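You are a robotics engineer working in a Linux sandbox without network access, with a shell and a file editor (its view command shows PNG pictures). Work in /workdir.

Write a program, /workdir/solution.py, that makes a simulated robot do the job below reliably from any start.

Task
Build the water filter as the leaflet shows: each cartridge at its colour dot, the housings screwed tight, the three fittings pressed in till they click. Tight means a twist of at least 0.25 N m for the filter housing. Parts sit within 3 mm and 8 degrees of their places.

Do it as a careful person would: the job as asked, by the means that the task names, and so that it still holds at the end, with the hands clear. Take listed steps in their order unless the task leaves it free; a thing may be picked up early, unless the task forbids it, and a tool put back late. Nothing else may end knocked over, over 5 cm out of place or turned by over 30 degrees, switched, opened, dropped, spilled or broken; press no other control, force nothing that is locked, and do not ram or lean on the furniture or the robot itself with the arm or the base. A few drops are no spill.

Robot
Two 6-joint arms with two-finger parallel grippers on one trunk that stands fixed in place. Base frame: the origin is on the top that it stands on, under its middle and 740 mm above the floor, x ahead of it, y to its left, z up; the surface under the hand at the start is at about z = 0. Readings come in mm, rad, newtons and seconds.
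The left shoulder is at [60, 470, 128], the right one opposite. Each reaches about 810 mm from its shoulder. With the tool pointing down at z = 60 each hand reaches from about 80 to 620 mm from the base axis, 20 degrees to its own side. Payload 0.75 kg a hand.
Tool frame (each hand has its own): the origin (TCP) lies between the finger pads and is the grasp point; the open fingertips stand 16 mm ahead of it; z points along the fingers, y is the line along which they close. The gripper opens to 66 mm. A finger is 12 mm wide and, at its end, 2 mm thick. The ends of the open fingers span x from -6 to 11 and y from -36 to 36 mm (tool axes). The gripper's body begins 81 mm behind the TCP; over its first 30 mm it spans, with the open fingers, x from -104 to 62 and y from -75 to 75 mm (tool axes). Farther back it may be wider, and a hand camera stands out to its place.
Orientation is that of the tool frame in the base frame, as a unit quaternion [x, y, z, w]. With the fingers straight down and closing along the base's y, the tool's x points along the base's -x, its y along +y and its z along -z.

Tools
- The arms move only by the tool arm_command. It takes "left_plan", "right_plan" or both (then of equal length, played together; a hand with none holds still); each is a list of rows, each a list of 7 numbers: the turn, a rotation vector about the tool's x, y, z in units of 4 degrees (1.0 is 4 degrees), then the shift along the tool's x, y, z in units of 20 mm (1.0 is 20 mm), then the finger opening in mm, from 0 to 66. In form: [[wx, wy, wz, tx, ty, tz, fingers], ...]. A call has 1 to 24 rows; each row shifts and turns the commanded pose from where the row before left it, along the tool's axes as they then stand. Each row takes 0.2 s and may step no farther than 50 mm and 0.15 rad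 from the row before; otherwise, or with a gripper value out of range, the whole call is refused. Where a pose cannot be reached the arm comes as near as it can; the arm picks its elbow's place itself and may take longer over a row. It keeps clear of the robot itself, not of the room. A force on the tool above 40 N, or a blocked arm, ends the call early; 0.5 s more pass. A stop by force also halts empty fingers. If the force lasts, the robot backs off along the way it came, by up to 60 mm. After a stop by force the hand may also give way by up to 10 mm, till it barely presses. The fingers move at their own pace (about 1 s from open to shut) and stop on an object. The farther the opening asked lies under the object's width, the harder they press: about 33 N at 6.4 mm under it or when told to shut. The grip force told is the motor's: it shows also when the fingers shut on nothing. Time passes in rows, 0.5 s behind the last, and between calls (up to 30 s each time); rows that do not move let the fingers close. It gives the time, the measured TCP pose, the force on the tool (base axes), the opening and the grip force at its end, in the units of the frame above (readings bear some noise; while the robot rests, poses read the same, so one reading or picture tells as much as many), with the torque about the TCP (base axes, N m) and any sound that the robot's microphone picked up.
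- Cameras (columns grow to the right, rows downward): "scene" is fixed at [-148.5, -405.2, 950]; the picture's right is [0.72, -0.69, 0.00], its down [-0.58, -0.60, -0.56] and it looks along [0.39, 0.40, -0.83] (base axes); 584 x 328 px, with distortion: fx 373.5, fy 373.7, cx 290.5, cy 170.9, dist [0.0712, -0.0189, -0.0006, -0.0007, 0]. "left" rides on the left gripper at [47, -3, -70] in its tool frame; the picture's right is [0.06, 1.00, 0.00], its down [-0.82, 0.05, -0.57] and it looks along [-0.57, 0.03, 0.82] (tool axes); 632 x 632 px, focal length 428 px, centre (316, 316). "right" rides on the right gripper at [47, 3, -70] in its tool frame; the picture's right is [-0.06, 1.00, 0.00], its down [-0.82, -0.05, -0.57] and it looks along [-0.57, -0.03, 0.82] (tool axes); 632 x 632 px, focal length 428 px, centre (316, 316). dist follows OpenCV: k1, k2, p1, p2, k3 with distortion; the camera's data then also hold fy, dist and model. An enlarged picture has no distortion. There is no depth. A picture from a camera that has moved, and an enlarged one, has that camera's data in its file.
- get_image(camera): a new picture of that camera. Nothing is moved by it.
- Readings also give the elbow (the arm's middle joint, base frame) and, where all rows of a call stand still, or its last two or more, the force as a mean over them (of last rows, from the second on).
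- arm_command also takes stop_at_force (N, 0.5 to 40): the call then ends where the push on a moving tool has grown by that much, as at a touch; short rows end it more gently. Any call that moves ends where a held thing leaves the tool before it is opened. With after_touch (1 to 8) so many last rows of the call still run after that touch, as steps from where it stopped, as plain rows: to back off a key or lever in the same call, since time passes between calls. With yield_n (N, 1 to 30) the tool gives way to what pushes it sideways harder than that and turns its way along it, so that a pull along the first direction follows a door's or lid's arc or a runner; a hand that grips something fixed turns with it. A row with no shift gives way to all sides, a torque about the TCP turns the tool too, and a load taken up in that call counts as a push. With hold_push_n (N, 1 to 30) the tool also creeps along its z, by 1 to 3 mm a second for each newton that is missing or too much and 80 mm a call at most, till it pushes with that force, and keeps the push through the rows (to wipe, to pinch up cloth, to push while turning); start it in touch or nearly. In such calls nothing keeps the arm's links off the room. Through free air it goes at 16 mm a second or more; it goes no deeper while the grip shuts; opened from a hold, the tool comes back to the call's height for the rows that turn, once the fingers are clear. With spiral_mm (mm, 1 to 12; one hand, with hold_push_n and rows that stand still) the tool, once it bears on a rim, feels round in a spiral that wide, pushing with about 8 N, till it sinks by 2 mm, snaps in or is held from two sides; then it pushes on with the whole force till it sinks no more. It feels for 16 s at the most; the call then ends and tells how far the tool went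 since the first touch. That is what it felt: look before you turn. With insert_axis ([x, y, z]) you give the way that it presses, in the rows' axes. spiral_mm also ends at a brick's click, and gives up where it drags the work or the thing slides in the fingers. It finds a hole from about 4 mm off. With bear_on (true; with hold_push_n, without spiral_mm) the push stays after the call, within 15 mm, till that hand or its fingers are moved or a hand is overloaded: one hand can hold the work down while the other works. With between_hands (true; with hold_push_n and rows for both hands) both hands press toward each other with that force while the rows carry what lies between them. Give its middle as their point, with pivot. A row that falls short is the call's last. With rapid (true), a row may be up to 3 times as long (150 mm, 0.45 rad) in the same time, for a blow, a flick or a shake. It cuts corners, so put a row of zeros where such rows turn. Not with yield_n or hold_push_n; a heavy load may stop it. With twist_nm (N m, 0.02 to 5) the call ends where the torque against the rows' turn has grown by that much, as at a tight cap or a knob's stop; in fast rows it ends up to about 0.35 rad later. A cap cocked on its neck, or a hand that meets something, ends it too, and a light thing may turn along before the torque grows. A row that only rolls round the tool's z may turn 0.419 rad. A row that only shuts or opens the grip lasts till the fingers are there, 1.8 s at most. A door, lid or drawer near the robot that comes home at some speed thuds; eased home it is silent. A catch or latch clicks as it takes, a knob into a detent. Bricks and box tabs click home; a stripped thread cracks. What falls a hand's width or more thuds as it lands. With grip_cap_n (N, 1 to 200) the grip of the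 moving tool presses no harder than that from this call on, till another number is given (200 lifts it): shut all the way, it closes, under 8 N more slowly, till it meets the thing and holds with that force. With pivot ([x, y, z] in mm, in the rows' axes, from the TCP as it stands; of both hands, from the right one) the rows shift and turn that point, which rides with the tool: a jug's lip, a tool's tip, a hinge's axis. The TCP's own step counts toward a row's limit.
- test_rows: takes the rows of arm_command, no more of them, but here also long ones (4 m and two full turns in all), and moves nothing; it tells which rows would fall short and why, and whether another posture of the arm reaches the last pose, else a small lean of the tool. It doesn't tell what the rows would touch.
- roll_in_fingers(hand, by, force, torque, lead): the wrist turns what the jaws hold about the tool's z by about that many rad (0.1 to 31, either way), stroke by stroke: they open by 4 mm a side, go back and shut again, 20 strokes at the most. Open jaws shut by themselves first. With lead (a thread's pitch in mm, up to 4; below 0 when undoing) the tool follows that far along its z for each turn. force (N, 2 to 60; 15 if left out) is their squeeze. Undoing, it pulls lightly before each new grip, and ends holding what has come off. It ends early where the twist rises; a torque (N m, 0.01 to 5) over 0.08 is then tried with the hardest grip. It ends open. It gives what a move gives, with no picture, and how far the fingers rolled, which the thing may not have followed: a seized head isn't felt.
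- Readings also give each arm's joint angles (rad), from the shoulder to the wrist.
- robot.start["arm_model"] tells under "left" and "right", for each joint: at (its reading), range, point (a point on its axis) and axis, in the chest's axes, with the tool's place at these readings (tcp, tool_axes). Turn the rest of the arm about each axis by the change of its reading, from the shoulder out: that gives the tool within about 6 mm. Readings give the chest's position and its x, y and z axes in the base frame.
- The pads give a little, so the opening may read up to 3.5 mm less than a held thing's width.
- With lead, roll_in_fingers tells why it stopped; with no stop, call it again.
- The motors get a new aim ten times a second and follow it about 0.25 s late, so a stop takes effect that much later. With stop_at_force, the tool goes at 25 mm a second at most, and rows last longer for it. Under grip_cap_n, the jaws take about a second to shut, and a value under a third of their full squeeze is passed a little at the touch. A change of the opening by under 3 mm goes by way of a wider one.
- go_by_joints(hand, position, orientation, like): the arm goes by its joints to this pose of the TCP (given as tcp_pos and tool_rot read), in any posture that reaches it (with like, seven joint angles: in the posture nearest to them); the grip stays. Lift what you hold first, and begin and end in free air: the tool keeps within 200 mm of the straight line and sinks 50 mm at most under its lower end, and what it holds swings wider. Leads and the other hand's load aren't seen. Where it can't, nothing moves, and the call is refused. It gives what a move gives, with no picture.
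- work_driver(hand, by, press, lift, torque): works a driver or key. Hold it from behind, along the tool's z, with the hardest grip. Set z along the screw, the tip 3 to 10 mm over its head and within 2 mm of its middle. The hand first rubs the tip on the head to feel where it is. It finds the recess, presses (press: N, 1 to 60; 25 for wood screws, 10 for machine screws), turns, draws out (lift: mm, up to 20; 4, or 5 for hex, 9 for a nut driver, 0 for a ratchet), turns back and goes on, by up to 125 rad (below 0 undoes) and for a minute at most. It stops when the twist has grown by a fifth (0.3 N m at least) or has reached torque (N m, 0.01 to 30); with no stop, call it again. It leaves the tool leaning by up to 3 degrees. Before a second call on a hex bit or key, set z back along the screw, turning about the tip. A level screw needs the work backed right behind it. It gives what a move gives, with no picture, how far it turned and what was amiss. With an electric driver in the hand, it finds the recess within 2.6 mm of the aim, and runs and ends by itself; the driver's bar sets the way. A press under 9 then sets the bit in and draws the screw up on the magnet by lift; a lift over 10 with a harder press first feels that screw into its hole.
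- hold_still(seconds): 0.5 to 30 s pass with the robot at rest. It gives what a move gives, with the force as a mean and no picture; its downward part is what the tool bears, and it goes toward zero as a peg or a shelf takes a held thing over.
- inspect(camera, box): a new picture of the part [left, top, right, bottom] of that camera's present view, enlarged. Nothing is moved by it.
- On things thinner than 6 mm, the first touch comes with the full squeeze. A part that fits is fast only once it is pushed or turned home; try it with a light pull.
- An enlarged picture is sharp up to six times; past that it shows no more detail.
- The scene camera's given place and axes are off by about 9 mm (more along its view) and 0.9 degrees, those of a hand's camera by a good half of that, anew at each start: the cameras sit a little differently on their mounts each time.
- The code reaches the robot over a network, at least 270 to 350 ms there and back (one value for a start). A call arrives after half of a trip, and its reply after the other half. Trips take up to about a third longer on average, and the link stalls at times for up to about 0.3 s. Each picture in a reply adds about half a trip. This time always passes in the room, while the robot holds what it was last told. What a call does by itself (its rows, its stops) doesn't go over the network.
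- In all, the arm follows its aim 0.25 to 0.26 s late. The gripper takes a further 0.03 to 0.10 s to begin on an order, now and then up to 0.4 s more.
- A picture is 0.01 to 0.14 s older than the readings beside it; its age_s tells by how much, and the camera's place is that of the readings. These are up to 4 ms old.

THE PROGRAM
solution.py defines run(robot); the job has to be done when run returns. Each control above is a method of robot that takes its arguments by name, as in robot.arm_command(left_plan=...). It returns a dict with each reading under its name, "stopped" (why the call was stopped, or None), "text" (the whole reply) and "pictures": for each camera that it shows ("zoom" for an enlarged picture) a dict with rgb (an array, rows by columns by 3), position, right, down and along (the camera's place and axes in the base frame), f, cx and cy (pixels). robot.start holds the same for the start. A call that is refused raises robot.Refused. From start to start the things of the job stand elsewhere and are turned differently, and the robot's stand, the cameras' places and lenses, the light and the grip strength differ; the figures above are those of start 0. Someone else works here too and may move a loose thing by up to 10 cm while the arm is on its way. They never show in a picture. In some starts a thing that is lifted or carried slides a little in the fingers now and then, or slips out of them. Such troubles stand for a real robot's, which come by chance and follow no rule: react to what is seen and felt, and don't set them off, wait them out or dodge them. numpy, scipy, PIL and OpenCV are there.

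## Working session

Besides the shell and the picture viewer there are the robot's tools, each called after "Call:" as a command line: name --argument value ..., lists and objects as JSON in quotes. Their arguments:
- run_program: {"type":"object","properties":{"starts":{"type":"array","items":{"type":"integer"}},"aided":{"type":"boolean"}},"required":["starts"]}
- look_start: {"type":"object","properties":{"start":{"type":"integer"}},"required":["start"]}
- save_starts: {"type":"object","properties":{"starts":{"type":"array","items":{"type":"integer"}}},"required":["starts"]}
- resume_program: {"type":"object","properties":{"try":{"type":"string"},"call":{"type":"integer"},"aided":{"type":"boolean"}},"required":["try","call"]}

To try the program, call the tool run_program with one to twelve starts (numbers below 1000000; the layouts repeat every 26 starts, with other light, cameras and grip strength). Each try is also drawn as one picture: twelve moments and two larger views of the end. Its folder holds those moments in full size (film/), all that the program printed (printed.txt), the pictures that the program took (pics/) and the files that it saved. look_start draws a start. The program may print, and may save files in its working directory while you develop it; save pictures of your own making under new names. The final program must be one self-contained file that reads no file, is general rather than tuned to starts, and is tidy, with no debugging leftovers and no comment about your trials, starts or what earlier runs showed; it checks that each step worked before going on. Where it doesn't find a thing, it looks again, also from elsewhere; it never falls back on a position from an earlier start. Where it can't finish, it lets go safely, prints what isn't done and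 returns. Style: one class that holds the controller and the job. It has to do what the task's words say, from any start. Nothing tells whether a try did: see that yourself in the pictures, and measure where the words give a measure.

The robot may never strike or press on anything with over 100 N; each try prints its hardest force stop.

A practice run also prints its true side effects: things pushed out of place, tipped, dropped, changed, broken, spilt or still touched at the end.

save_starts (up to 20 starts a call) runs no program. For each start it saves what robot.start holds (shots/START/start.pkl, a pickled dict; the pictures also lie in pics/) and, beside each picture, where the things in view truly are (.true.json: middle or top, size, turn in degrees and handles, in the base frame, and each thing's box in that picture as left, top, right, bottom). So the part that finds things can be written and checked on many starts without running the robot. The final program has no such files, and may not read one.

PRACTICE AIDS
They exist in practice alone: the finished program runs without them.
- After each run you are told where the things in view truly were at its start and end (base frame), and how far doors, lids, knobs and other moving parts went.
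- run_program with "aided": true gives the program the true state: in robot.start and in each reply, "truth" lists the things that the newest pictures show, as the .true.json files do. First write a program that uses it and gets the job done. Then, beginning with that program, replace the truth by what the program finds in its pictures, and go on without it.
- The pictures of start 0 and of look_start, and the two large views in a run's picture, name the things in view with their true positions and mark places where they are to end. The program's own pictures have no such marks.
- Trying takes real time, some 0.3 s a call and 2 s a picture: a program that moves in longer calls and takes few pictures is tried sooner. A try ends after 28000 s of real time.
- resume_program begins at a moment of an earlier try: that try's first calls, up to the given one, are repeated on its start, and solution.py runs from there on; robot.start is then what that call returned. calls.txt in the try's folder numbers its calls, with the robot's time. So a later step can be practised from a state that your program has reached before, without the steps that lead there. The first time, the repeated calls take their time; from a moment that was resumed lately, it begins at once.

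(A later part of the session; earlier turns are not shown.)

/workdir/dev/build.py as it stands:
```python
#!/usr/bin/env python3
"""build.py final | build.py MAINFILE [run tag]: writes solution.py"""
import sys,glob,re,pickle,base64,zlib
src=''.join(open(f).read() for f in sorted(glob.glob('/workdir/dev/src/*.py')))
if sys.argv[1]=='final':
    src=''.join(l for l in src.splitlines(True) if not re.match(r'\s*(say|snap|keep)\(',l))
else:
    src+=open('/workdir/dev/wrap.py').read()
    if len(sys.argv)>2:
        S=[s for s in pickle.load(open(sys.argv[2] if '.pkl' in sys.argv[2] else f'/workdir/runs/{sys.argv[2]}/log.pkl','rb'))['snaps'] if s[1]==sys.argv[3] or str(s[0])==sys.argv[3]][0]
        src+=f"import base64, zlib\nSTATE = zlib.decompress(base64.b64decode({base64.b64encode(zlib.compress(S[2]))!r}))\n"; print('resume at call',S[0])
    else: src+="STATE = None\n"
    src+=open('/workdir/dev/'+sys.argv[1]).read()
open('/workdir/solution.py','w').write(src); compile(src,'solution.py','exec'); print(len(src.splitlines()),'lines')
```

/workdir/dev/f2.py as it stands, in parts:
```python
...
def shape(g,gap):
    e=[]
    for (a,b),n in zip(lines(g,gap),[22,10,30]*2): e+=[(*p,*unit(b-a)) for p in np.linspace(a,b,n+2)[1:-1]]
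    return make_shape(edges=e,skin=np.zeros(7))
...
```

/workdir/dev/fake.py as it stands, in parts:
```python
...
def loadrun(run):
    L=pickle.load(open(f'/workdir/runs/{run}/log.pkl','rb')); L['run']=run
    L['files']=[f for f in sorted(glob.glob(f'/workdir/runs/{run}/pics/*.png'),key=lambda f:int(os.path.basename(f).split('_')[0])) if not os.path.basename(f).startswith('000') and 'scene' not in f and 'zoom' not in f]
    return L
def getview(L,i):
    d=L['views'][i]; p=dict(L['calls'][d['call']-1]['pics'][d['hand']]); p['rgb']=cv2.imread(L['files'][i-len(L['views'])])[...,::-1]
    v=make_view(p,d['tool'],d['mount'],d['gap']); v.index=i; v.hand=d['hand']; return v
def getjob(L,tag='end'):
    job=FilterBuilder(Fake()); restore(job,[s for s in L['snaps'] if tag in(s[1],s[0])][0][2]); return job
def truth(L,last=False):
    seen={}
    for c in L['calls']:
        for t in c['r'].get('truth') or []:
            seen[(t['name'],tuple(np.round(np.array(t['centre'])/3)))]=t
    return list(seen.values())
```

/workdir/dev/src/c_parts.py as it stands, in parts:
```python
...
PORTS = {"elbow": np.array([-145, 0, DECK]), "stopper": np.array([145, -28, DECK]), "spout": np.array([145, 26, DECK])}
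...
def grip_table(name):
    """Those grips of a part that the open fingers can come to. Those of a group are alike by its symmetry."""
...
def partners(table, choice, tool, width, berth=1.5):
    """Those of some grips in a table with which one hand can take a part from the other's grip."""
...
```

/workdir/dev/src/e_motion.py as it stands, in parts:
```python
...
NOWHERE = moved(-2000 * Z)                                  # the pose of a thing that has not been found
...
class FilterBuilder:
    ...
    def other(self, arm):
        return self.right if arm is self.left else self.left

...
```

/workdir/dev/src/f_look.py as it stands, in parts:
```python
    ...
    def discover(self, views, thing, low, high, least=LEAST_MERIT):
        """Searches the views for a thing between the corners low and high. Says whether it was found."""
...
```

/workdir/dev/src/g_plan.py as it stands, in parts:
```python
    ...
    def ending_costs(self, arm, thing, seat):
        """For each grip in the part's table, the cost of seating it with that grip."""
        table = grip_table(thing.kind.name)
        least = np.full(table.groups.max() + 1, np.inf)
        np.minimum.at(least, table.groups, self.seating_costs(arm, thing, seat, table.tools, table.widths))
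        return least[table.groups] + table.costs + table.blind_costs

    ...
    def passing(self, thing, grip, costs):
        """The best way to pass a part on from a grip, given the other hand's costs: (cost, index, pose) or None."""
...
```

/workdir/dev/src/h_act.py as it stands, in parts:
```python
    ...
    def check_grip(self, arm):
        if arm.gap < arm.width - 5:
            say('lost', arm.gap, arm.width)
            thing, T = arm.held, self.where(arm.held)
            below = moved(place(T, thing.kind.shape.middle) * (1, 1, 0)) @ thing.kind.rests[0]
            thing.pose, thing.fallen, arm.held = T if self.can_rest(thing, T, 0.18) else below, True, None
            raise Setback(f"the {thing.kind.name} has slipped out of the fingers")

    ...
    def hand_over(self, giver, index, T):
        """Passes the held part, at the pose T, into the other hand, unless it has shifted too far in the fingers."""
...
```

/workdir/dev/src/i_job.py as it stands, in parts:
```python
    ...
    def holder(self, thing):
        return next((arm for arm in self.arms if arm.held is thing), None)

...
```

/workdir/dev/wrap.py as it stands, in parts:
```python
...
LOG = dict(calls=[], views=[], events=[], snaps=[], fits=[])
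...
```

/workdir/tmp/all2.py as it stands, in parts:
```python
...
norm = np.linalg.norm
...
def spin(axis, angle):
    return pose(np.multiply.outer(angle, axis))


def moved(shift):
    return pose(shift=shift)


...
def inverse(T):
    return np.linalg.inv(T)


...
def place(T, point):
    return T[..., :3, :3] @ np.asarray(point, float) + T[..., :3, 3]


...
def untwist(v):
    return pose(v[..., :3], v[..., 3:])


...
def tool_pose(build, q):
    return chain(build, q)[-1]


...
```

```bash
cd /workdir/dev; cat u12.py; nproc; ls -t u*.py | head -5; cat src/d_vision.py
```

```text
from fake import *
import multiprocessing as mp
def one(d):
    run=os.path.basename(d); L=loadrun(run)
    if not any(s[1]=='before seal' for s in L['snaps']): return
    job=getjob(L,'before seal'); n=[s for s in L['snaps'] if s[1]=='before seal'][0][0]
    views=[getview(L,i) for i,v in enumerate(L['views']) if 'survey' in v['by'] and v['call']<n][:14]
    t=job.things[1]; job.things=job.things[:2]; t.pose=NOWHERE; job.discover(views,t,*job.table)
    x=[x for x in truth(L) if 'leaflet' in x['name']][0]; m=place(t.pose,t.kind.shape.middle)
    e=(m-x['centre'])[:2].round(); a=int((np.degrees(twist(t.pose)[2])-x['yaw']+180)%360-180)
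    return run,e,a,x['centre'],x['yaw'],job.table[1],LOG['events'][-1].replace('array','')[20:130]
R=[r for r in mp.Pool(2).map(one,sorted(glob.glob('/workdir/runs/03[012]_*')+glob.glob('/workdir/runs/02[89]_*'))) if r]
for r in R:
    if norm(r[1])>11 or abs(r[2])>2: print(*r)
print(sorted({(r[4],*r[3][:2]) for r in R})[::3], np.percentile([r[5] for r in R],[0,10,50,100],axis=0).tolist())
2
u16.py
u15.py
u14.py
u13.py
u7.py
# --------------------------------------------------------------------------------------------------------- vision

RANDOM = np.random.default_rng(0)
CELL = 3.0
FINGER_PATCHES = (np.s_[540:600, 5:25], np.s_[540:600, -20:-2], np.s_[330:350, 10:50], np.s_[330:350, -50:-10])


def project(view, points):
    """Pixels of points that are given in the camera's frame."""
    return view.focal * points[..., :2] / np.maximum(points[..., 2:], 5) + view.centre


def pixel(image, spots):
    """The values of an image nearest to some spots; spots outside take the border's."""
    limit = np.array(image.shape[1::-1]) - 1
    columns, rows = np.moveaxis(np.clip(spots + 0.5, 0, limit).astype(int), -1, 0)
    return image[rows, columns]


def blot_out(mask, view, points):
    """Clears a view's mask where the convex body over some points of the room shows."""
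    local = apply(inverse(view.camera), points)
    if (local[:, 2] > 5).any():
        cv2.fillConvexPoly(mask, cv2.convexHull(project(view, local[local[:, 2] > 5]).astype(np.int32)), 0)


def make_view(picture, tool, mount, gap):
    """A hand camera's picture, white-balanced on the grey fingers, with a mask of what these leave free."""
    image = cv2.GaussianBlur(np.asarray(picture["rgb"], np.float32), (0, 0), 0.7)
    grey = np.median(np.concatenate([image[patch].reshape(-1, 3) for patch in FINGER_PATCHES]), 0) + 1
    view = Record(image=image * np.clip(grey.mean() / grey, 0.8, 1.25), camera=tool @ mount, fields={}, hidden_by=[],
                  focal=picture["f"], centre=np.array([picture["cx"], picture["cy"]]) - 0.5)
    free = np.pad(np.ones(np.subtract(image.shape[:2], 2), np.uint8), 1)
    for sign in (-1, 1) if gap is not None else ():
        blot_out(free, view, apply(tool, (FINGER_CORNERS + gap / 2 * Y) * (1, sign, 1)))
    view.free = view.vacant = cv2.erode(free, np.ones((11, 11))) > 0
    view.grain = np.median(norm(image[::3, 2::3] - image[::3, :-2:3], axis=-1)) / 2 + 0.3
    return view


def edge_field(image, blur, valid):
    """For each pixel the doubled direction across the nearby edge, as a complex number of size 0 to 1."""
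    gx, gy = (cv2.Sobel(image, cv2.CV_32F, *order, scale=1 / 8) for order in ((1, 0), (0, 1)))
    xx, yy, xy = (cv2.GaussianBlur(cv2.transform(a * b, np.ones((1, 3))) * valid, (0, 0), blur)
                  for a, b in ((gx, gx), (gy, gy), (gx, gy)))
    floor = 2 * float(np.median(np.r_[(xx + yy)[valid][::7], 0])) + 1 / blur
    return (xx - yy + 2j * xy) / (xx + yy + floor) * valid


def tint_match(colours, tint):
    """How well colours agree with a tint, from 0 to 1."""
    r, g, b = np.moveaxis(np.log(np.maximum(colours, 0) + 8), -1, 0)
    level = colours.mean(-1)
    if tint in ("white", "grey", "black"):
        plain = ramp(np.maximum(np.maximum(b - r, g - r), 0.5 * (r - b)), 0.17, 0.07)
        return plain * {"white": ramp(level, 90, 140), "grey": 1, "black": ramp(level, 135, 100)}[tint]
    if tint == "board":
        return ramp(g - r, 0.02, 0.07) * ramp(g - b, -0.03, 0.02) * ramp(level, 170, 140)
    if tint == "orange":
        return ramp(r - b, 0.3, 0.55) * ramp(g - b, 0.12, 0.25)
    if tint == "green":
        return ramp(g - r, 0.13, 0.24) * ramp(g - b, 0.12, 0.22)
    if tint == "blue":
        return ramp(b - r, 0.25, 0.45) * ramp(b - g, 0.12, 0.22)
    return ramp(r - g, 0.2, 0.45) * ramp(g - b, 0.25, 0.12)


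def in_sight(view, points):
    """Which points of the room are in the picture and hidden neither by the fingers nor by known things."""
    seen = pixel(view.free, project(view, apply(inverse(view.camera), points)))
    if view.hidden_by and seen.any():
        rays = np.linspace(points[seen], view.camera[:3, 3], 40)[1:-4]
        girth = np.outer(ramp(np.arange(len(rays)), 0, 5), norm(rays[1] - rays[0], axis=1) / 2.5)
        seen[seen] = (clearance(rays, view.hidden_by, 10.0) > girth).all(0)
    return seen


def seen_outline(view, shape, T):
    """The outline of a shape at T as the view has it, in the room's frame."""
    points, directions = outline(shape, place(inverse(T), view.camera[:3, 3]))
    points, directions = apply(T, points), directions @ T[:3, :3].T
    seen = in_sight(view, points)
    return points[seen], directions[seen]


def seen_colours(view, shape, T):
    """The colours that a view has on the skin of a shape at T, and the tints that belong there."""
    skin = shape.skin[shape.skin[:, 6] > 0]
    rays = unit(place(inverse(T), view.camera[:3, 3]) - skin[:, :3])
    facing = (rays * skin[:, 3:6]).sum(1) > 0.35
    skin, rays = skin[facing], rays[facing]
    skin = skin[distance_to(shape, skin[:, None, :3] + rays[:, None] * np.geomspace(1, 130, 12)[:, None]).min(1) > 0]
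    points = apply(T, skin[:, :3])
    seen = in_sight(view, points)
    return pixel(view.image, project(view, apply(inverse(view.camera), points[seen]))), skin[seen, 6].astype(int)


def colour_score(views, shape, T):
    colours, tints = (np.concatenate(parts) for parts in zip(*(seen_colours(view, shape, T) for view in views)))
    shares = [tint_match(colours[tints == k], TINTS[k]).mean() for k in set(tints) if (tints == k).sum() > 4]
    return sum(shares) / max(len(shares), 1)


def agreement(view, spots, ahead, blur):
    """How well the picture's edges at some spots run toward the spots ahead of them, from -1 to 1."""
    if blur not in view.fields:
        view.fields[blur] = edge_field(view.image, blur, view.free)
    return -(pixel(view.fields[blur], spots) * (unit(ahead - spots) @ (1, -1j)) ** 2).real


def course_score(views, shape, T, blur, beyond=0.0):
    """How well the pictures' edges run along the outline, or along what of it lies beyond so many mm from the axis.

    Unlike the edges' places, this holds for shiny things too.
    """
    scores = []
    for view in views:
        points, directions = seen_outline(view, shape, T)
        spots = project(view, apply(inverse(view.camera), np.array([points, points + directions])))
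        scores += list(agreement(view, *spots, blur)[norm(apply(inverse(T), points)[:, :2], axis=1) >= beyond])
    return sum(scores) / max(len(scores), 20)


def search_pose(views, shape, T, about, spread):
    """The pose near T at which the outline follows the pictures' edges best; it varies in the frame about."""
    back, marks = inverse(about), []
    for view in views:
        points, directions = seen_outline(view, shape, T)
        some = RANDOM.permutation(len(points))[:110]
        marks.append(apply(back, np.r_[points[some], points[some] + directions[some]]))
    best = np.zeros((1, 6))
    for share, count in ((1, 1500), (0.4, 500), (0.16, 400), (0.06, 300), (0.025, 200)):
        tries = np.r_[best, best[RANDOM.integers(len(best), size=count)] + share * RANDOM.normal(size=(count, 6))]
        poses, total = about @ untwist(tries * spread), 0
        for view, mark in zip(views, marks):
            if len(mark):
                spots, ahead = np.split(project(view, apply(inverse(view.camera) @ poses, mark)), 2, axis=1)
                blur = (1.2, 3.0, 7.0)[np.searchsorted((4, 18), np.median(abs(spots[-30:] - spots[0])))]
                total = total + agreement(view, spots, ahead, blur).sum(1)
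        score = 2 * total / max(sum(map(len, marks)), 1) - 0.002 * (tries ** 2).sum(1)
        best = tries[np.argsort(-score)[:count // 100]]
    return about @ untwist(best[0] * spread) @ back @ T


def match_edges(view, shape, T, reach):
    """Looks across the outline for the picture's edges, within about reach pixels.

    Gives the outline's points, the gradients of their misses (pixels per mm), the misses, and how clearly each
    was found (0 to 1).
    """
    points, directions = seen_outline(view, shape, T)
    if not len(points):
        return points, points, np.zeros(0), np.zeros(0)
    local = apply(inverse(view.camera), points)
    spots = project(view, local)
    course = unit(project(view, local + 0.1 * directions @ view.camera[:3, :3]) - spots)
    normal = course[:, ::-1] * (1, -1)
    steps = np.arange(-2 * reach - 1.5, 2 * reach + 1.6, 0.5)
    grid = spots[:, None] + normal[:, None] * steps[:, None]
    strips = [cv2.remap(view.image, (grid + side * course[:, None]).astype(np.float32), None, cv2.INTER_CUBIC)
              for side in (-1.5, 0, 1.5)]
    profile = sum(strips) / 3
    slope = norm(profile[:, 2:] - profile[:, :-2], axis=-1)
    before, peak, after = slope[:, :-2], slope[:, 1:-1], slope[:, 2:]
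    askew = norm(strips[2] - strips[0], axis=-1)[:, 2:-2] / 3
    real = (peak >= before) & (peak > after) & (peak > 2.2 * view.grain) & (askew < 0.6 * peak)
    merit = real * pixel(view.free, grid[:, 2:-2]) * peak ** 0.7 * np.exp(-0.5 * (steps[2:-2] / reach) ** 2)
    at = np.arange(len(points)), merit.argmax(1)
    misses = steps[2:-2][at[1]] + 0.25 * (before - after)[at] / np.minimum((before - 2 * peak + after)[at], -1e-6)
    gradients = np.c_[normal, -(normal * local[:, :2]).sum(1) / local[:, 2]] * view.focal / local[:, 2:]
    found = (merit[at] > 0) * ramp(peak[at] / view.grain, 2, 5) * ramp(askew[at] / (peak[at] + 1e-6), 0.45, 0.2)
    return points, gradients @ view.camera[:3, :3].T, misses * (found > 0), found


def fit_pose(views, shape, guess, about, spread, search=True):
    """Fits a shape to pictures. It may lie off the guess by spread (three turns, three shifts) in the frame about.

    Gives the pose, the share of the outline that lies on edges, the number of outline points in sight, and the
    information that the pictures hold on a twist in the room's frame.
    """
    spread, back = np.asarray(spread, float), inverse(about)
    T = search_pose(views, shape, guess, about, spread) if search else guess
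    for reach in (3.0, 2.0, 1.5, 1.2, 1.0):
        points, gradients, misses, found = map(np.concatenate, zip(*(match_edges(v, shape, T, reach) for v in views)))
        J = np.c_[np.cross(points, gradients), gradients]
        scaled, step = J @ adjoint(about) * spread, np.zeros(6)
        offset = twist(back @ T @ inverse(guess) @ about) / spread
        for _ in range(4):
            weights = found / (1 + ((misses - scaled @ step) / (0.4 * reach)) ** 2)
            weighted = scaled.T * weights * min(1, 40 * len(views) / max(weights.sum(), 1))    # edges err together
            step = np.linalg.solve(weighted @ scaled + np.eye(6), weighted @ misses - offset)
        T = about @ untwist(step * spread) @ back @ T
    good = found * ramp(abs(misses - scaled @ step), 1.1, 0.5)
    return Record(pose=T, quality=good.sum() / max(len(good), 20), count=len(good), information=(J.T * weights) @ J)


def make_sighting(hand, q, view, fit, floor):
    """A fit as calibrate takes it; floor is the least doubt in its turn and in its shift."""
    A = adjoint(fit.pose)
    doubt = inverse(A.T @ fit.information @ A + np.diag([10] * 3 + [1e-4] * 3)) / 2 + np.diag(np.repeat(floor, 3)) ** 2
    return Record(hand=hand, q=q, pose=inverse(view.camera) @ fit.pose, weights=np.linalg.cholesky(inverse(doubt)).T)


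def level_maps(views, level, corner, size, tints):
    """What the views show on a level plane, cell by cell: whether it is seen, its edges and its tints."""
    maps = {name: np.zeros(size[::-1], np.float32) for name in ("seen", "cos", "sin", *tints)}
    for view in views:
        eye = view.camera[:3, 3]
        height = max(eye[2] - level, 1)
        first, last = (np.clip((eye[:2] + side * (1.1 * height + 100) - corner) / CELL, 0, size).astype(int)
                       for side in (-1, 1))
        if min(last - first) < 4:
            continue
        x, y = corner + CELL * first
        rays = inverse(view.camera)[:3] @ [[CELL / 2, 0, x], [0, CELL / 2, y], [0, 0, level], [0, 0, 1]]
        warp = np.r_[view.focal * rays[:2] + np.outer(view.centre, rays[2]), rays[2:]]
        smooth = cv2.GaussianBlur(view.image, (0, 0), min(0.17 * CELL * view.focal / height, 4))
        flat, free = (cv2.warpPerspective(image, warp, (2 * (last - first)).tolist(), borderMode=cv2.BORDER_REPLICATE,
                                          flags=cv2.INTER_LINEAR | cv2.WARP_INVERSE_MAP)
                      for image in (smooth, view.vacant.astype(np.uint8)))
        rows, columns = np.ogrid[:flat.shape[0], :flat.shape[1]]
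        free = (free > 0) & (rays[2, 0] * columns + rays[2, 1] * rows + rays[2, 2] > 20)
        field = edge_field(flat, 1.3, free)[::2, ::2]
        paint = {tint: tint_match(flat[::2, ::2], tint) for tint in tints}
        for name, layer in dict(seen=1, cos=field.real, sin=field.imag, **paint).items():
            maps[name][first[1]:last[1], first[0]:last[0]] += layer * free[::2, ::2]
    return {name: np.minimum(layer, 1) if name == "seen" else layer / (maps["seen"] + 0.3)
            for name, layer in maps.items()}


def stencil(shape, rest):
    """A resting shape from above: some outline points with their directions, and some skin points with tints."""
    eye = place(inverse(rest), 600 * Z)
    points, directions = outline(shape, eye)
    edges = np.c_[apply(rest, points), directions @ rest[:3, :3].T]
    skin = shape.skin[(shape.skin[:, 6] > 0) & (shape.skin[:, 3:6] @ rest[2, :3] > 0.4)]
    skin = skin[distance_to(shape, skin[:, None, :3] + np.outer(np.geomspace(1, 130, 12), rest[2, :3])).min(1) > 0]
    edges = edges[abs(edges[:, 5]) < 0.95]
    headings = np.round(np.arctan2(edges[:, 4], edges[:, 3]) * 4 / np.pi).astype(int) % 4
    rare_first = np.argsort(RANDOM.random(len(edges)) * np.bincount(headings)[headings] ** 0.6)
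    return edges[rare_first[:80]], RANDOM.permutation(np.c_[apply(rest, skin[:, :3]), skin[:, 6]])[:30]


def likely_poses(views, shape, is_round, rest, low, high, count):
    """The poses between the corners low and high in which a shape at rest matches the views best."""
    edges, paint = stencil(shape, rest)
    radius = norm(np.r_[edges[:, :2], paint[:, :2]], axis=1).max()
    border, (width, depth) = int(radius / CELL) + 2, ((high - low) / CELL).astype(int)
    heights = np.r_[edges[:, 2], paint[:, 2]]
    layers = np.round((heights - np.median(heights)) / max(9, np.ptp(heights) / 7))
    maps = {layer: level_maps(views, heights[layers == layer].mean(), low - border * CELL,
                              (width + 2 * border, depth + 2 * border),
                              {TINTS[int(k)] for k in paint[layers[len(edges):] == layer, 3]}) for layer in set(layers)}
    turns = 1 if is_round and rest[2, 2] > 0.9 else int(np.clip(radius, 20, 90))
    best, best_yaw = np.full((depth, width), -1, np.float32), np.zeros((depth, width))
    for yaw in round_angles(turns):
        cells = np.round(apply(spin(Z, yaw), np.r_[edges[:, :3], paint[:, :3]])[:, :2] / CELL).astype(int) + border
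        course = 2 * (np.arctan2(edges[:, 4], edges[:, 3]) + yaw)
        edge, tint, seen = np.zeros((3, depth, width), np.float32)
        for i, ((x, y), layer) in enumerate(zip(cells, layers)):
            terms = ([("cos", -np.cos(course[i]), edge), ("sin", -np.sin(course[i]), edge)] if i < len(edges) else
                     [(TINTS[int(paint[i - len(edges), 3])], 1, tint), ("seen", 1, seen)])
            for name, weight, total in terms:
                cv2.scaleAdd(maps[layer][name][y:y + depth, x:x + width], float(weight), total, total)
        share = np.maximum(seen / len(paint), 0.7)
        score = (edge / len(edges) / share + 0.1) * (tint / len(paint) / share + 0.15)
        best_yaw[score > best] = yaw
        best = np.maximum(best, score)
    rows, columns = np.nonzero((best == cv2.dilate(best, np.ones((9, 9)))) & (best > 0.1))
    return [pose(best_yaw[y, x] * Z, (*(low + CELL * np.array([x, y])), 0)) @ rest
            for y, x in sorted(zip(rows, columns), key=lambda cell: -best[cell])[:count]]


def best_views(views, kind, T, count=3):
    """The views that show most of a thing at T, and largest."""
    points = apply(T, RANDOM.permutation(kind.points)[:30])
    worth = [in_sight(view, points).mean() / norm(view.camera[:3, 3] - points.mean(0)) for view in views]
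    return [views[i] for i in np.argsort(worth)[::-1][:count] if worth[i] >= 0.3 * max(worth)]


def points_right(views, kind, T):
    """Whether the branch of an elbow or the hook of a spout shows where T has it; their stems fit in any case."""
    return kind.name not in ("elbow", "spout") or max(
        course_score(views, kind.shape, T, blur, 14) for blur in (1.2, 3.0)) > 0.3


def shown(views, kind, T):
    """How fully the best of the views show a thing at T: 1 where it is enough to know the thing by."""
    points = apply(T, RANDOM.permutation(kind.points)[:40])
    share = ramp(max(in_sight(view, points).mean() for view in views), 0, 0.5)
    return share if points_right(best_views(views, kind, T), kind, T) else 0.6 * share


def promise(views, kind, T):
    """A quick measure of how well a thing near T agrees with the views."""
    views = best_views(views, kind, T)
    return course_score(views, kind.shape, T, 3.0) * (0.1 + colour_score(views, kind.shape, T)) * shown(views, kind, T)


def fit_thing(views, kind, guess, about, spread):
    """As fit_pose; the fit's match tells how well the outline agrees, and its merit counts in the colours too."""
    fit = max((fit_pose(views, kind.shape, guess, about, spread, search) for search in (False, True)),
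              key=lambda fit: fit.quality)
    fit.match = (fit.quality + course_score(views, kind.shape, fit.pose, 1.2)) / 2
    fit.merit = fit.match * (0.1 + colour_score(views, kind.shape, fit.pose))
    keep(views, kind, guess, fit)
    return fit


def fit_resting(views, kind, guess, reach=4.0, askew=False):
    """Fits a thing that rests within about reach mm of the guess. One that has fallen may lie askew on something."""
    size, lean = norm(kind.shape.high - kind.shape.low), 0.025 * reach if kind is SPOUT else 0.006
    yaw = 0.001 if kind.is_round and abs(guess[2, 2]) > 0.9 else min(3 * reach / size, 0.3)
    views, middle = best_views(views, kind, guess), moved(place(guess, kind.shape.middle))
    fit = fit_thing(views, kind, guess, middle, (lean, lean, yaw, reach, reach, 1 + lean * size / 3))
    for _ in range(2 * askew):
        leaning = fit_thing(views, kind, fit.pose, middle, (reach / 25, reach / 25, yaw, reach, reach, reach))
        fit = leaning if leaning.merit > fit.merit + 0.08 else fit
    return fit


def table_edge(views, axis, inner, outer):
    """Where, between inner and outer along x (0) or y (1), the table top ends; inner if that does not show."""
    corner, size = np.array([150.0, -550]), np.array([170, 366])
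    corner[axis], size[axis] = min(inner, outer), abs(outer - inner) / CELL
    maps = level_maps(views, 0, corner, size, ())
    strength = (1 - 2 * axis) * maps["cos"].sum(axis) / np.maximum(maps["seen"].sum(axis), 30)
    places = corner[axis] + CELL * np.flatnonzero(strength > max(0.8 * strength.max(), 0.4))
    return min(places, key=lambda value: abs(value - inner), default=inner)
```

```bash
cd /workdir/dev; cat > /tmp/q.py <<'E'
import sys; sys.path.insert(0,'/workdir/dev')
from fake import *
rng=np.random.default_rng(1)
for name in ('elbow','spout','stopper','housing','seal','black cartridge'):
    t=grip_table(name); n=rej=rej0=rejbig=0
    for i in rng.choice(len(t.tools),25):
        P=partners(t,rng.choice(len(t.tools),200),t.tools[i],t.widths[i])
        for j in rng.permutation(P)[:6]:
            d=moved(10*Z)@untwist(rng.normal(0,1,6)*(.01,.04,.01,1.2,1.2,1.2))@moved(-10*Z)
            big=moved(10*Z)@spin(Y,.6*rng.choice([-1,1]))@moved(-10*Z)
            n+=1; rej0+=not len(partners(t,np.array([j]),t.tools[i],t.widths[i],.3)); rej+=not len(partners(t,np.array([j]),t.tools[i]@d,t.widths[i],.3)); rejbig+=not len(partners(t,np.array([j]),t.tools[i]@big,t.widths[i],.3))
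    print(name,n,rej0,rej,rejbig)
L=loadrun('037_start92'); job=getjob(L,'pass spout')
th=[t for t in job.things if t.kind.name=='spout'][0]; arm=job.holder(th)
for a in job.arms: job.robot.T[a.name]=tool_pose(a.drawn,a.aim); job.robot.gap[a.name]=a.gap
job.look=lambda a:None; job.see_hold=lambda *a:True; job.grip=lambda *a:print('grip'); arm.opening=arm.width
e=job.ending_costs(job.other(arm),th,job.steps[-1][1]); way=job.passing(th,(arm,inverse(arm.hold),arm.width),e)
job.hand_over(arm,*way[1:]); print(job.holder(th).name)
a=job.holder(th); a.gap=0
try: job.check_grip(a)
except Setback as s: print(s,th.pose)
E
python /tmp/q.py
cat > u17.py <<'E'
# stock-taking regression for the three fittings
from fake import *
import multiprocessing as mp
def one(d):
    run=os.path.basename(d); L=loadrun(run)
    if not any(s[1]=='before seal' for s in L['snaps']): return []
    job=getjob(L,'before seal'); n=[s for s in L['snaps'] if s[1]=='before seal'][0][0]
    views=[getview(L,i) for i,v in enumerate(L['views']) if 'survey' in v['by'] and v['call']<n][:14]
    out=[]; ts=[t for t in job.things if t.kind.name in PORTS]
    for t in ts: t.pose=NOWHERE
    for t in ts:
        ok=job.discover(views,t,*job.table)
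        x=[x for x in truth(L) if t.kind.name in x['name']][0]; m=place(t.pose,t.kind.shape.middle)
        out.append((run,t.kind.name,bool(ok),round(norm((m-x['centre'])[:2])),[float(v) for v in re.findall(r'\((\d\.\d+|-0\.\d*),',LOG['events'][-1])]))
    return out
R=sum(mp.Pool(2).map(one,sorted(glob.glob('/workdir/runs/03[0127]_*'))),[])
for k in PORTS:
    r=[x for x in R if x[1]==k]; print(k,len(r),'bad',[x for x in r if not x[2] or x[3]>25]); print(' first',np.percentile([x[4][0] for x in r if x[4]],[0,10,50]),'second',np.percentile([x[4][1] for x in r if len(x[4])>1],[50,90,100]))
E
nohup python u17.py > /tmp/u17.txt 2>&1 &
```

```text
elbow 150 0 0 18
spout 138 0 0 20
stopper 91 0 0 22
housing 150 0 0 17
seal 150 0 0 12
black cartridge 150 0 1 28
grip
left
the spout has slipped out of the fingers [[ -0.06   0.     1.   188.99]
 [  0.     1.     0.   -10.25]
 [ -1.     0.    -0.06  15.54]
 [  0.     0.     0.     1.  ]]
```

```bash
sleep 240; cat /tmp/u17.txt
```

```text
(no output)
```

```bash
for i in $(seq 50); do pgrep -f u17.py >/dev/null || break; sleep 10; done; cat /tmp/u17.txt
```

```text
(no output)
```

```bash
ps aux | grep u17 | head; cat /tmp/u17.txt; uptime
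```

```text
agent    10973  0.0  0.0   4320  2664 ?        S    06:29   0:00 grep u17
 06:29:49 up 15:03,  0 users,  load average: 1.79, 2.71, 2.46
```

```bash
for i in $(seq 20); do [ -s /tmp/u17.txt ] && break; sleep 5; done; cat /tmp/u17.txt
```

```text
elbow 44 bad [('037_start92', 'elbow', False, 661, [0.27, 0.18, 0.15])]
 first [0.27 0.39 0.47] second [0.21 0.29 0.44]
stopper 44 bad [('032_start60', 'stopper', False, 515, [0.21, 0.13, 0.09]), ('037_start86', 'stopper', False, 515, [0.2, 0.09, 0.07])]
 first [0.2  0.55 0.74] second [0.46 0.57 0.83]
spout 44 bad [('031_start63', 'spout', False, 536, [0.26, 0.0, 0.0]), ('032_start65', 'spout', False, 634, [0.28, 0.25, 0.22])]
 first [0.26 0.46 0.56] second [0.51 0.61 0.77]
```

```bash
cd /workdir/dev; python build.py final; cp -r src src_038; cp ../solution.py final_038.py; grep -n "say(\|snap(\|keep(" ../solution.py
```

```text
2031 lines
```

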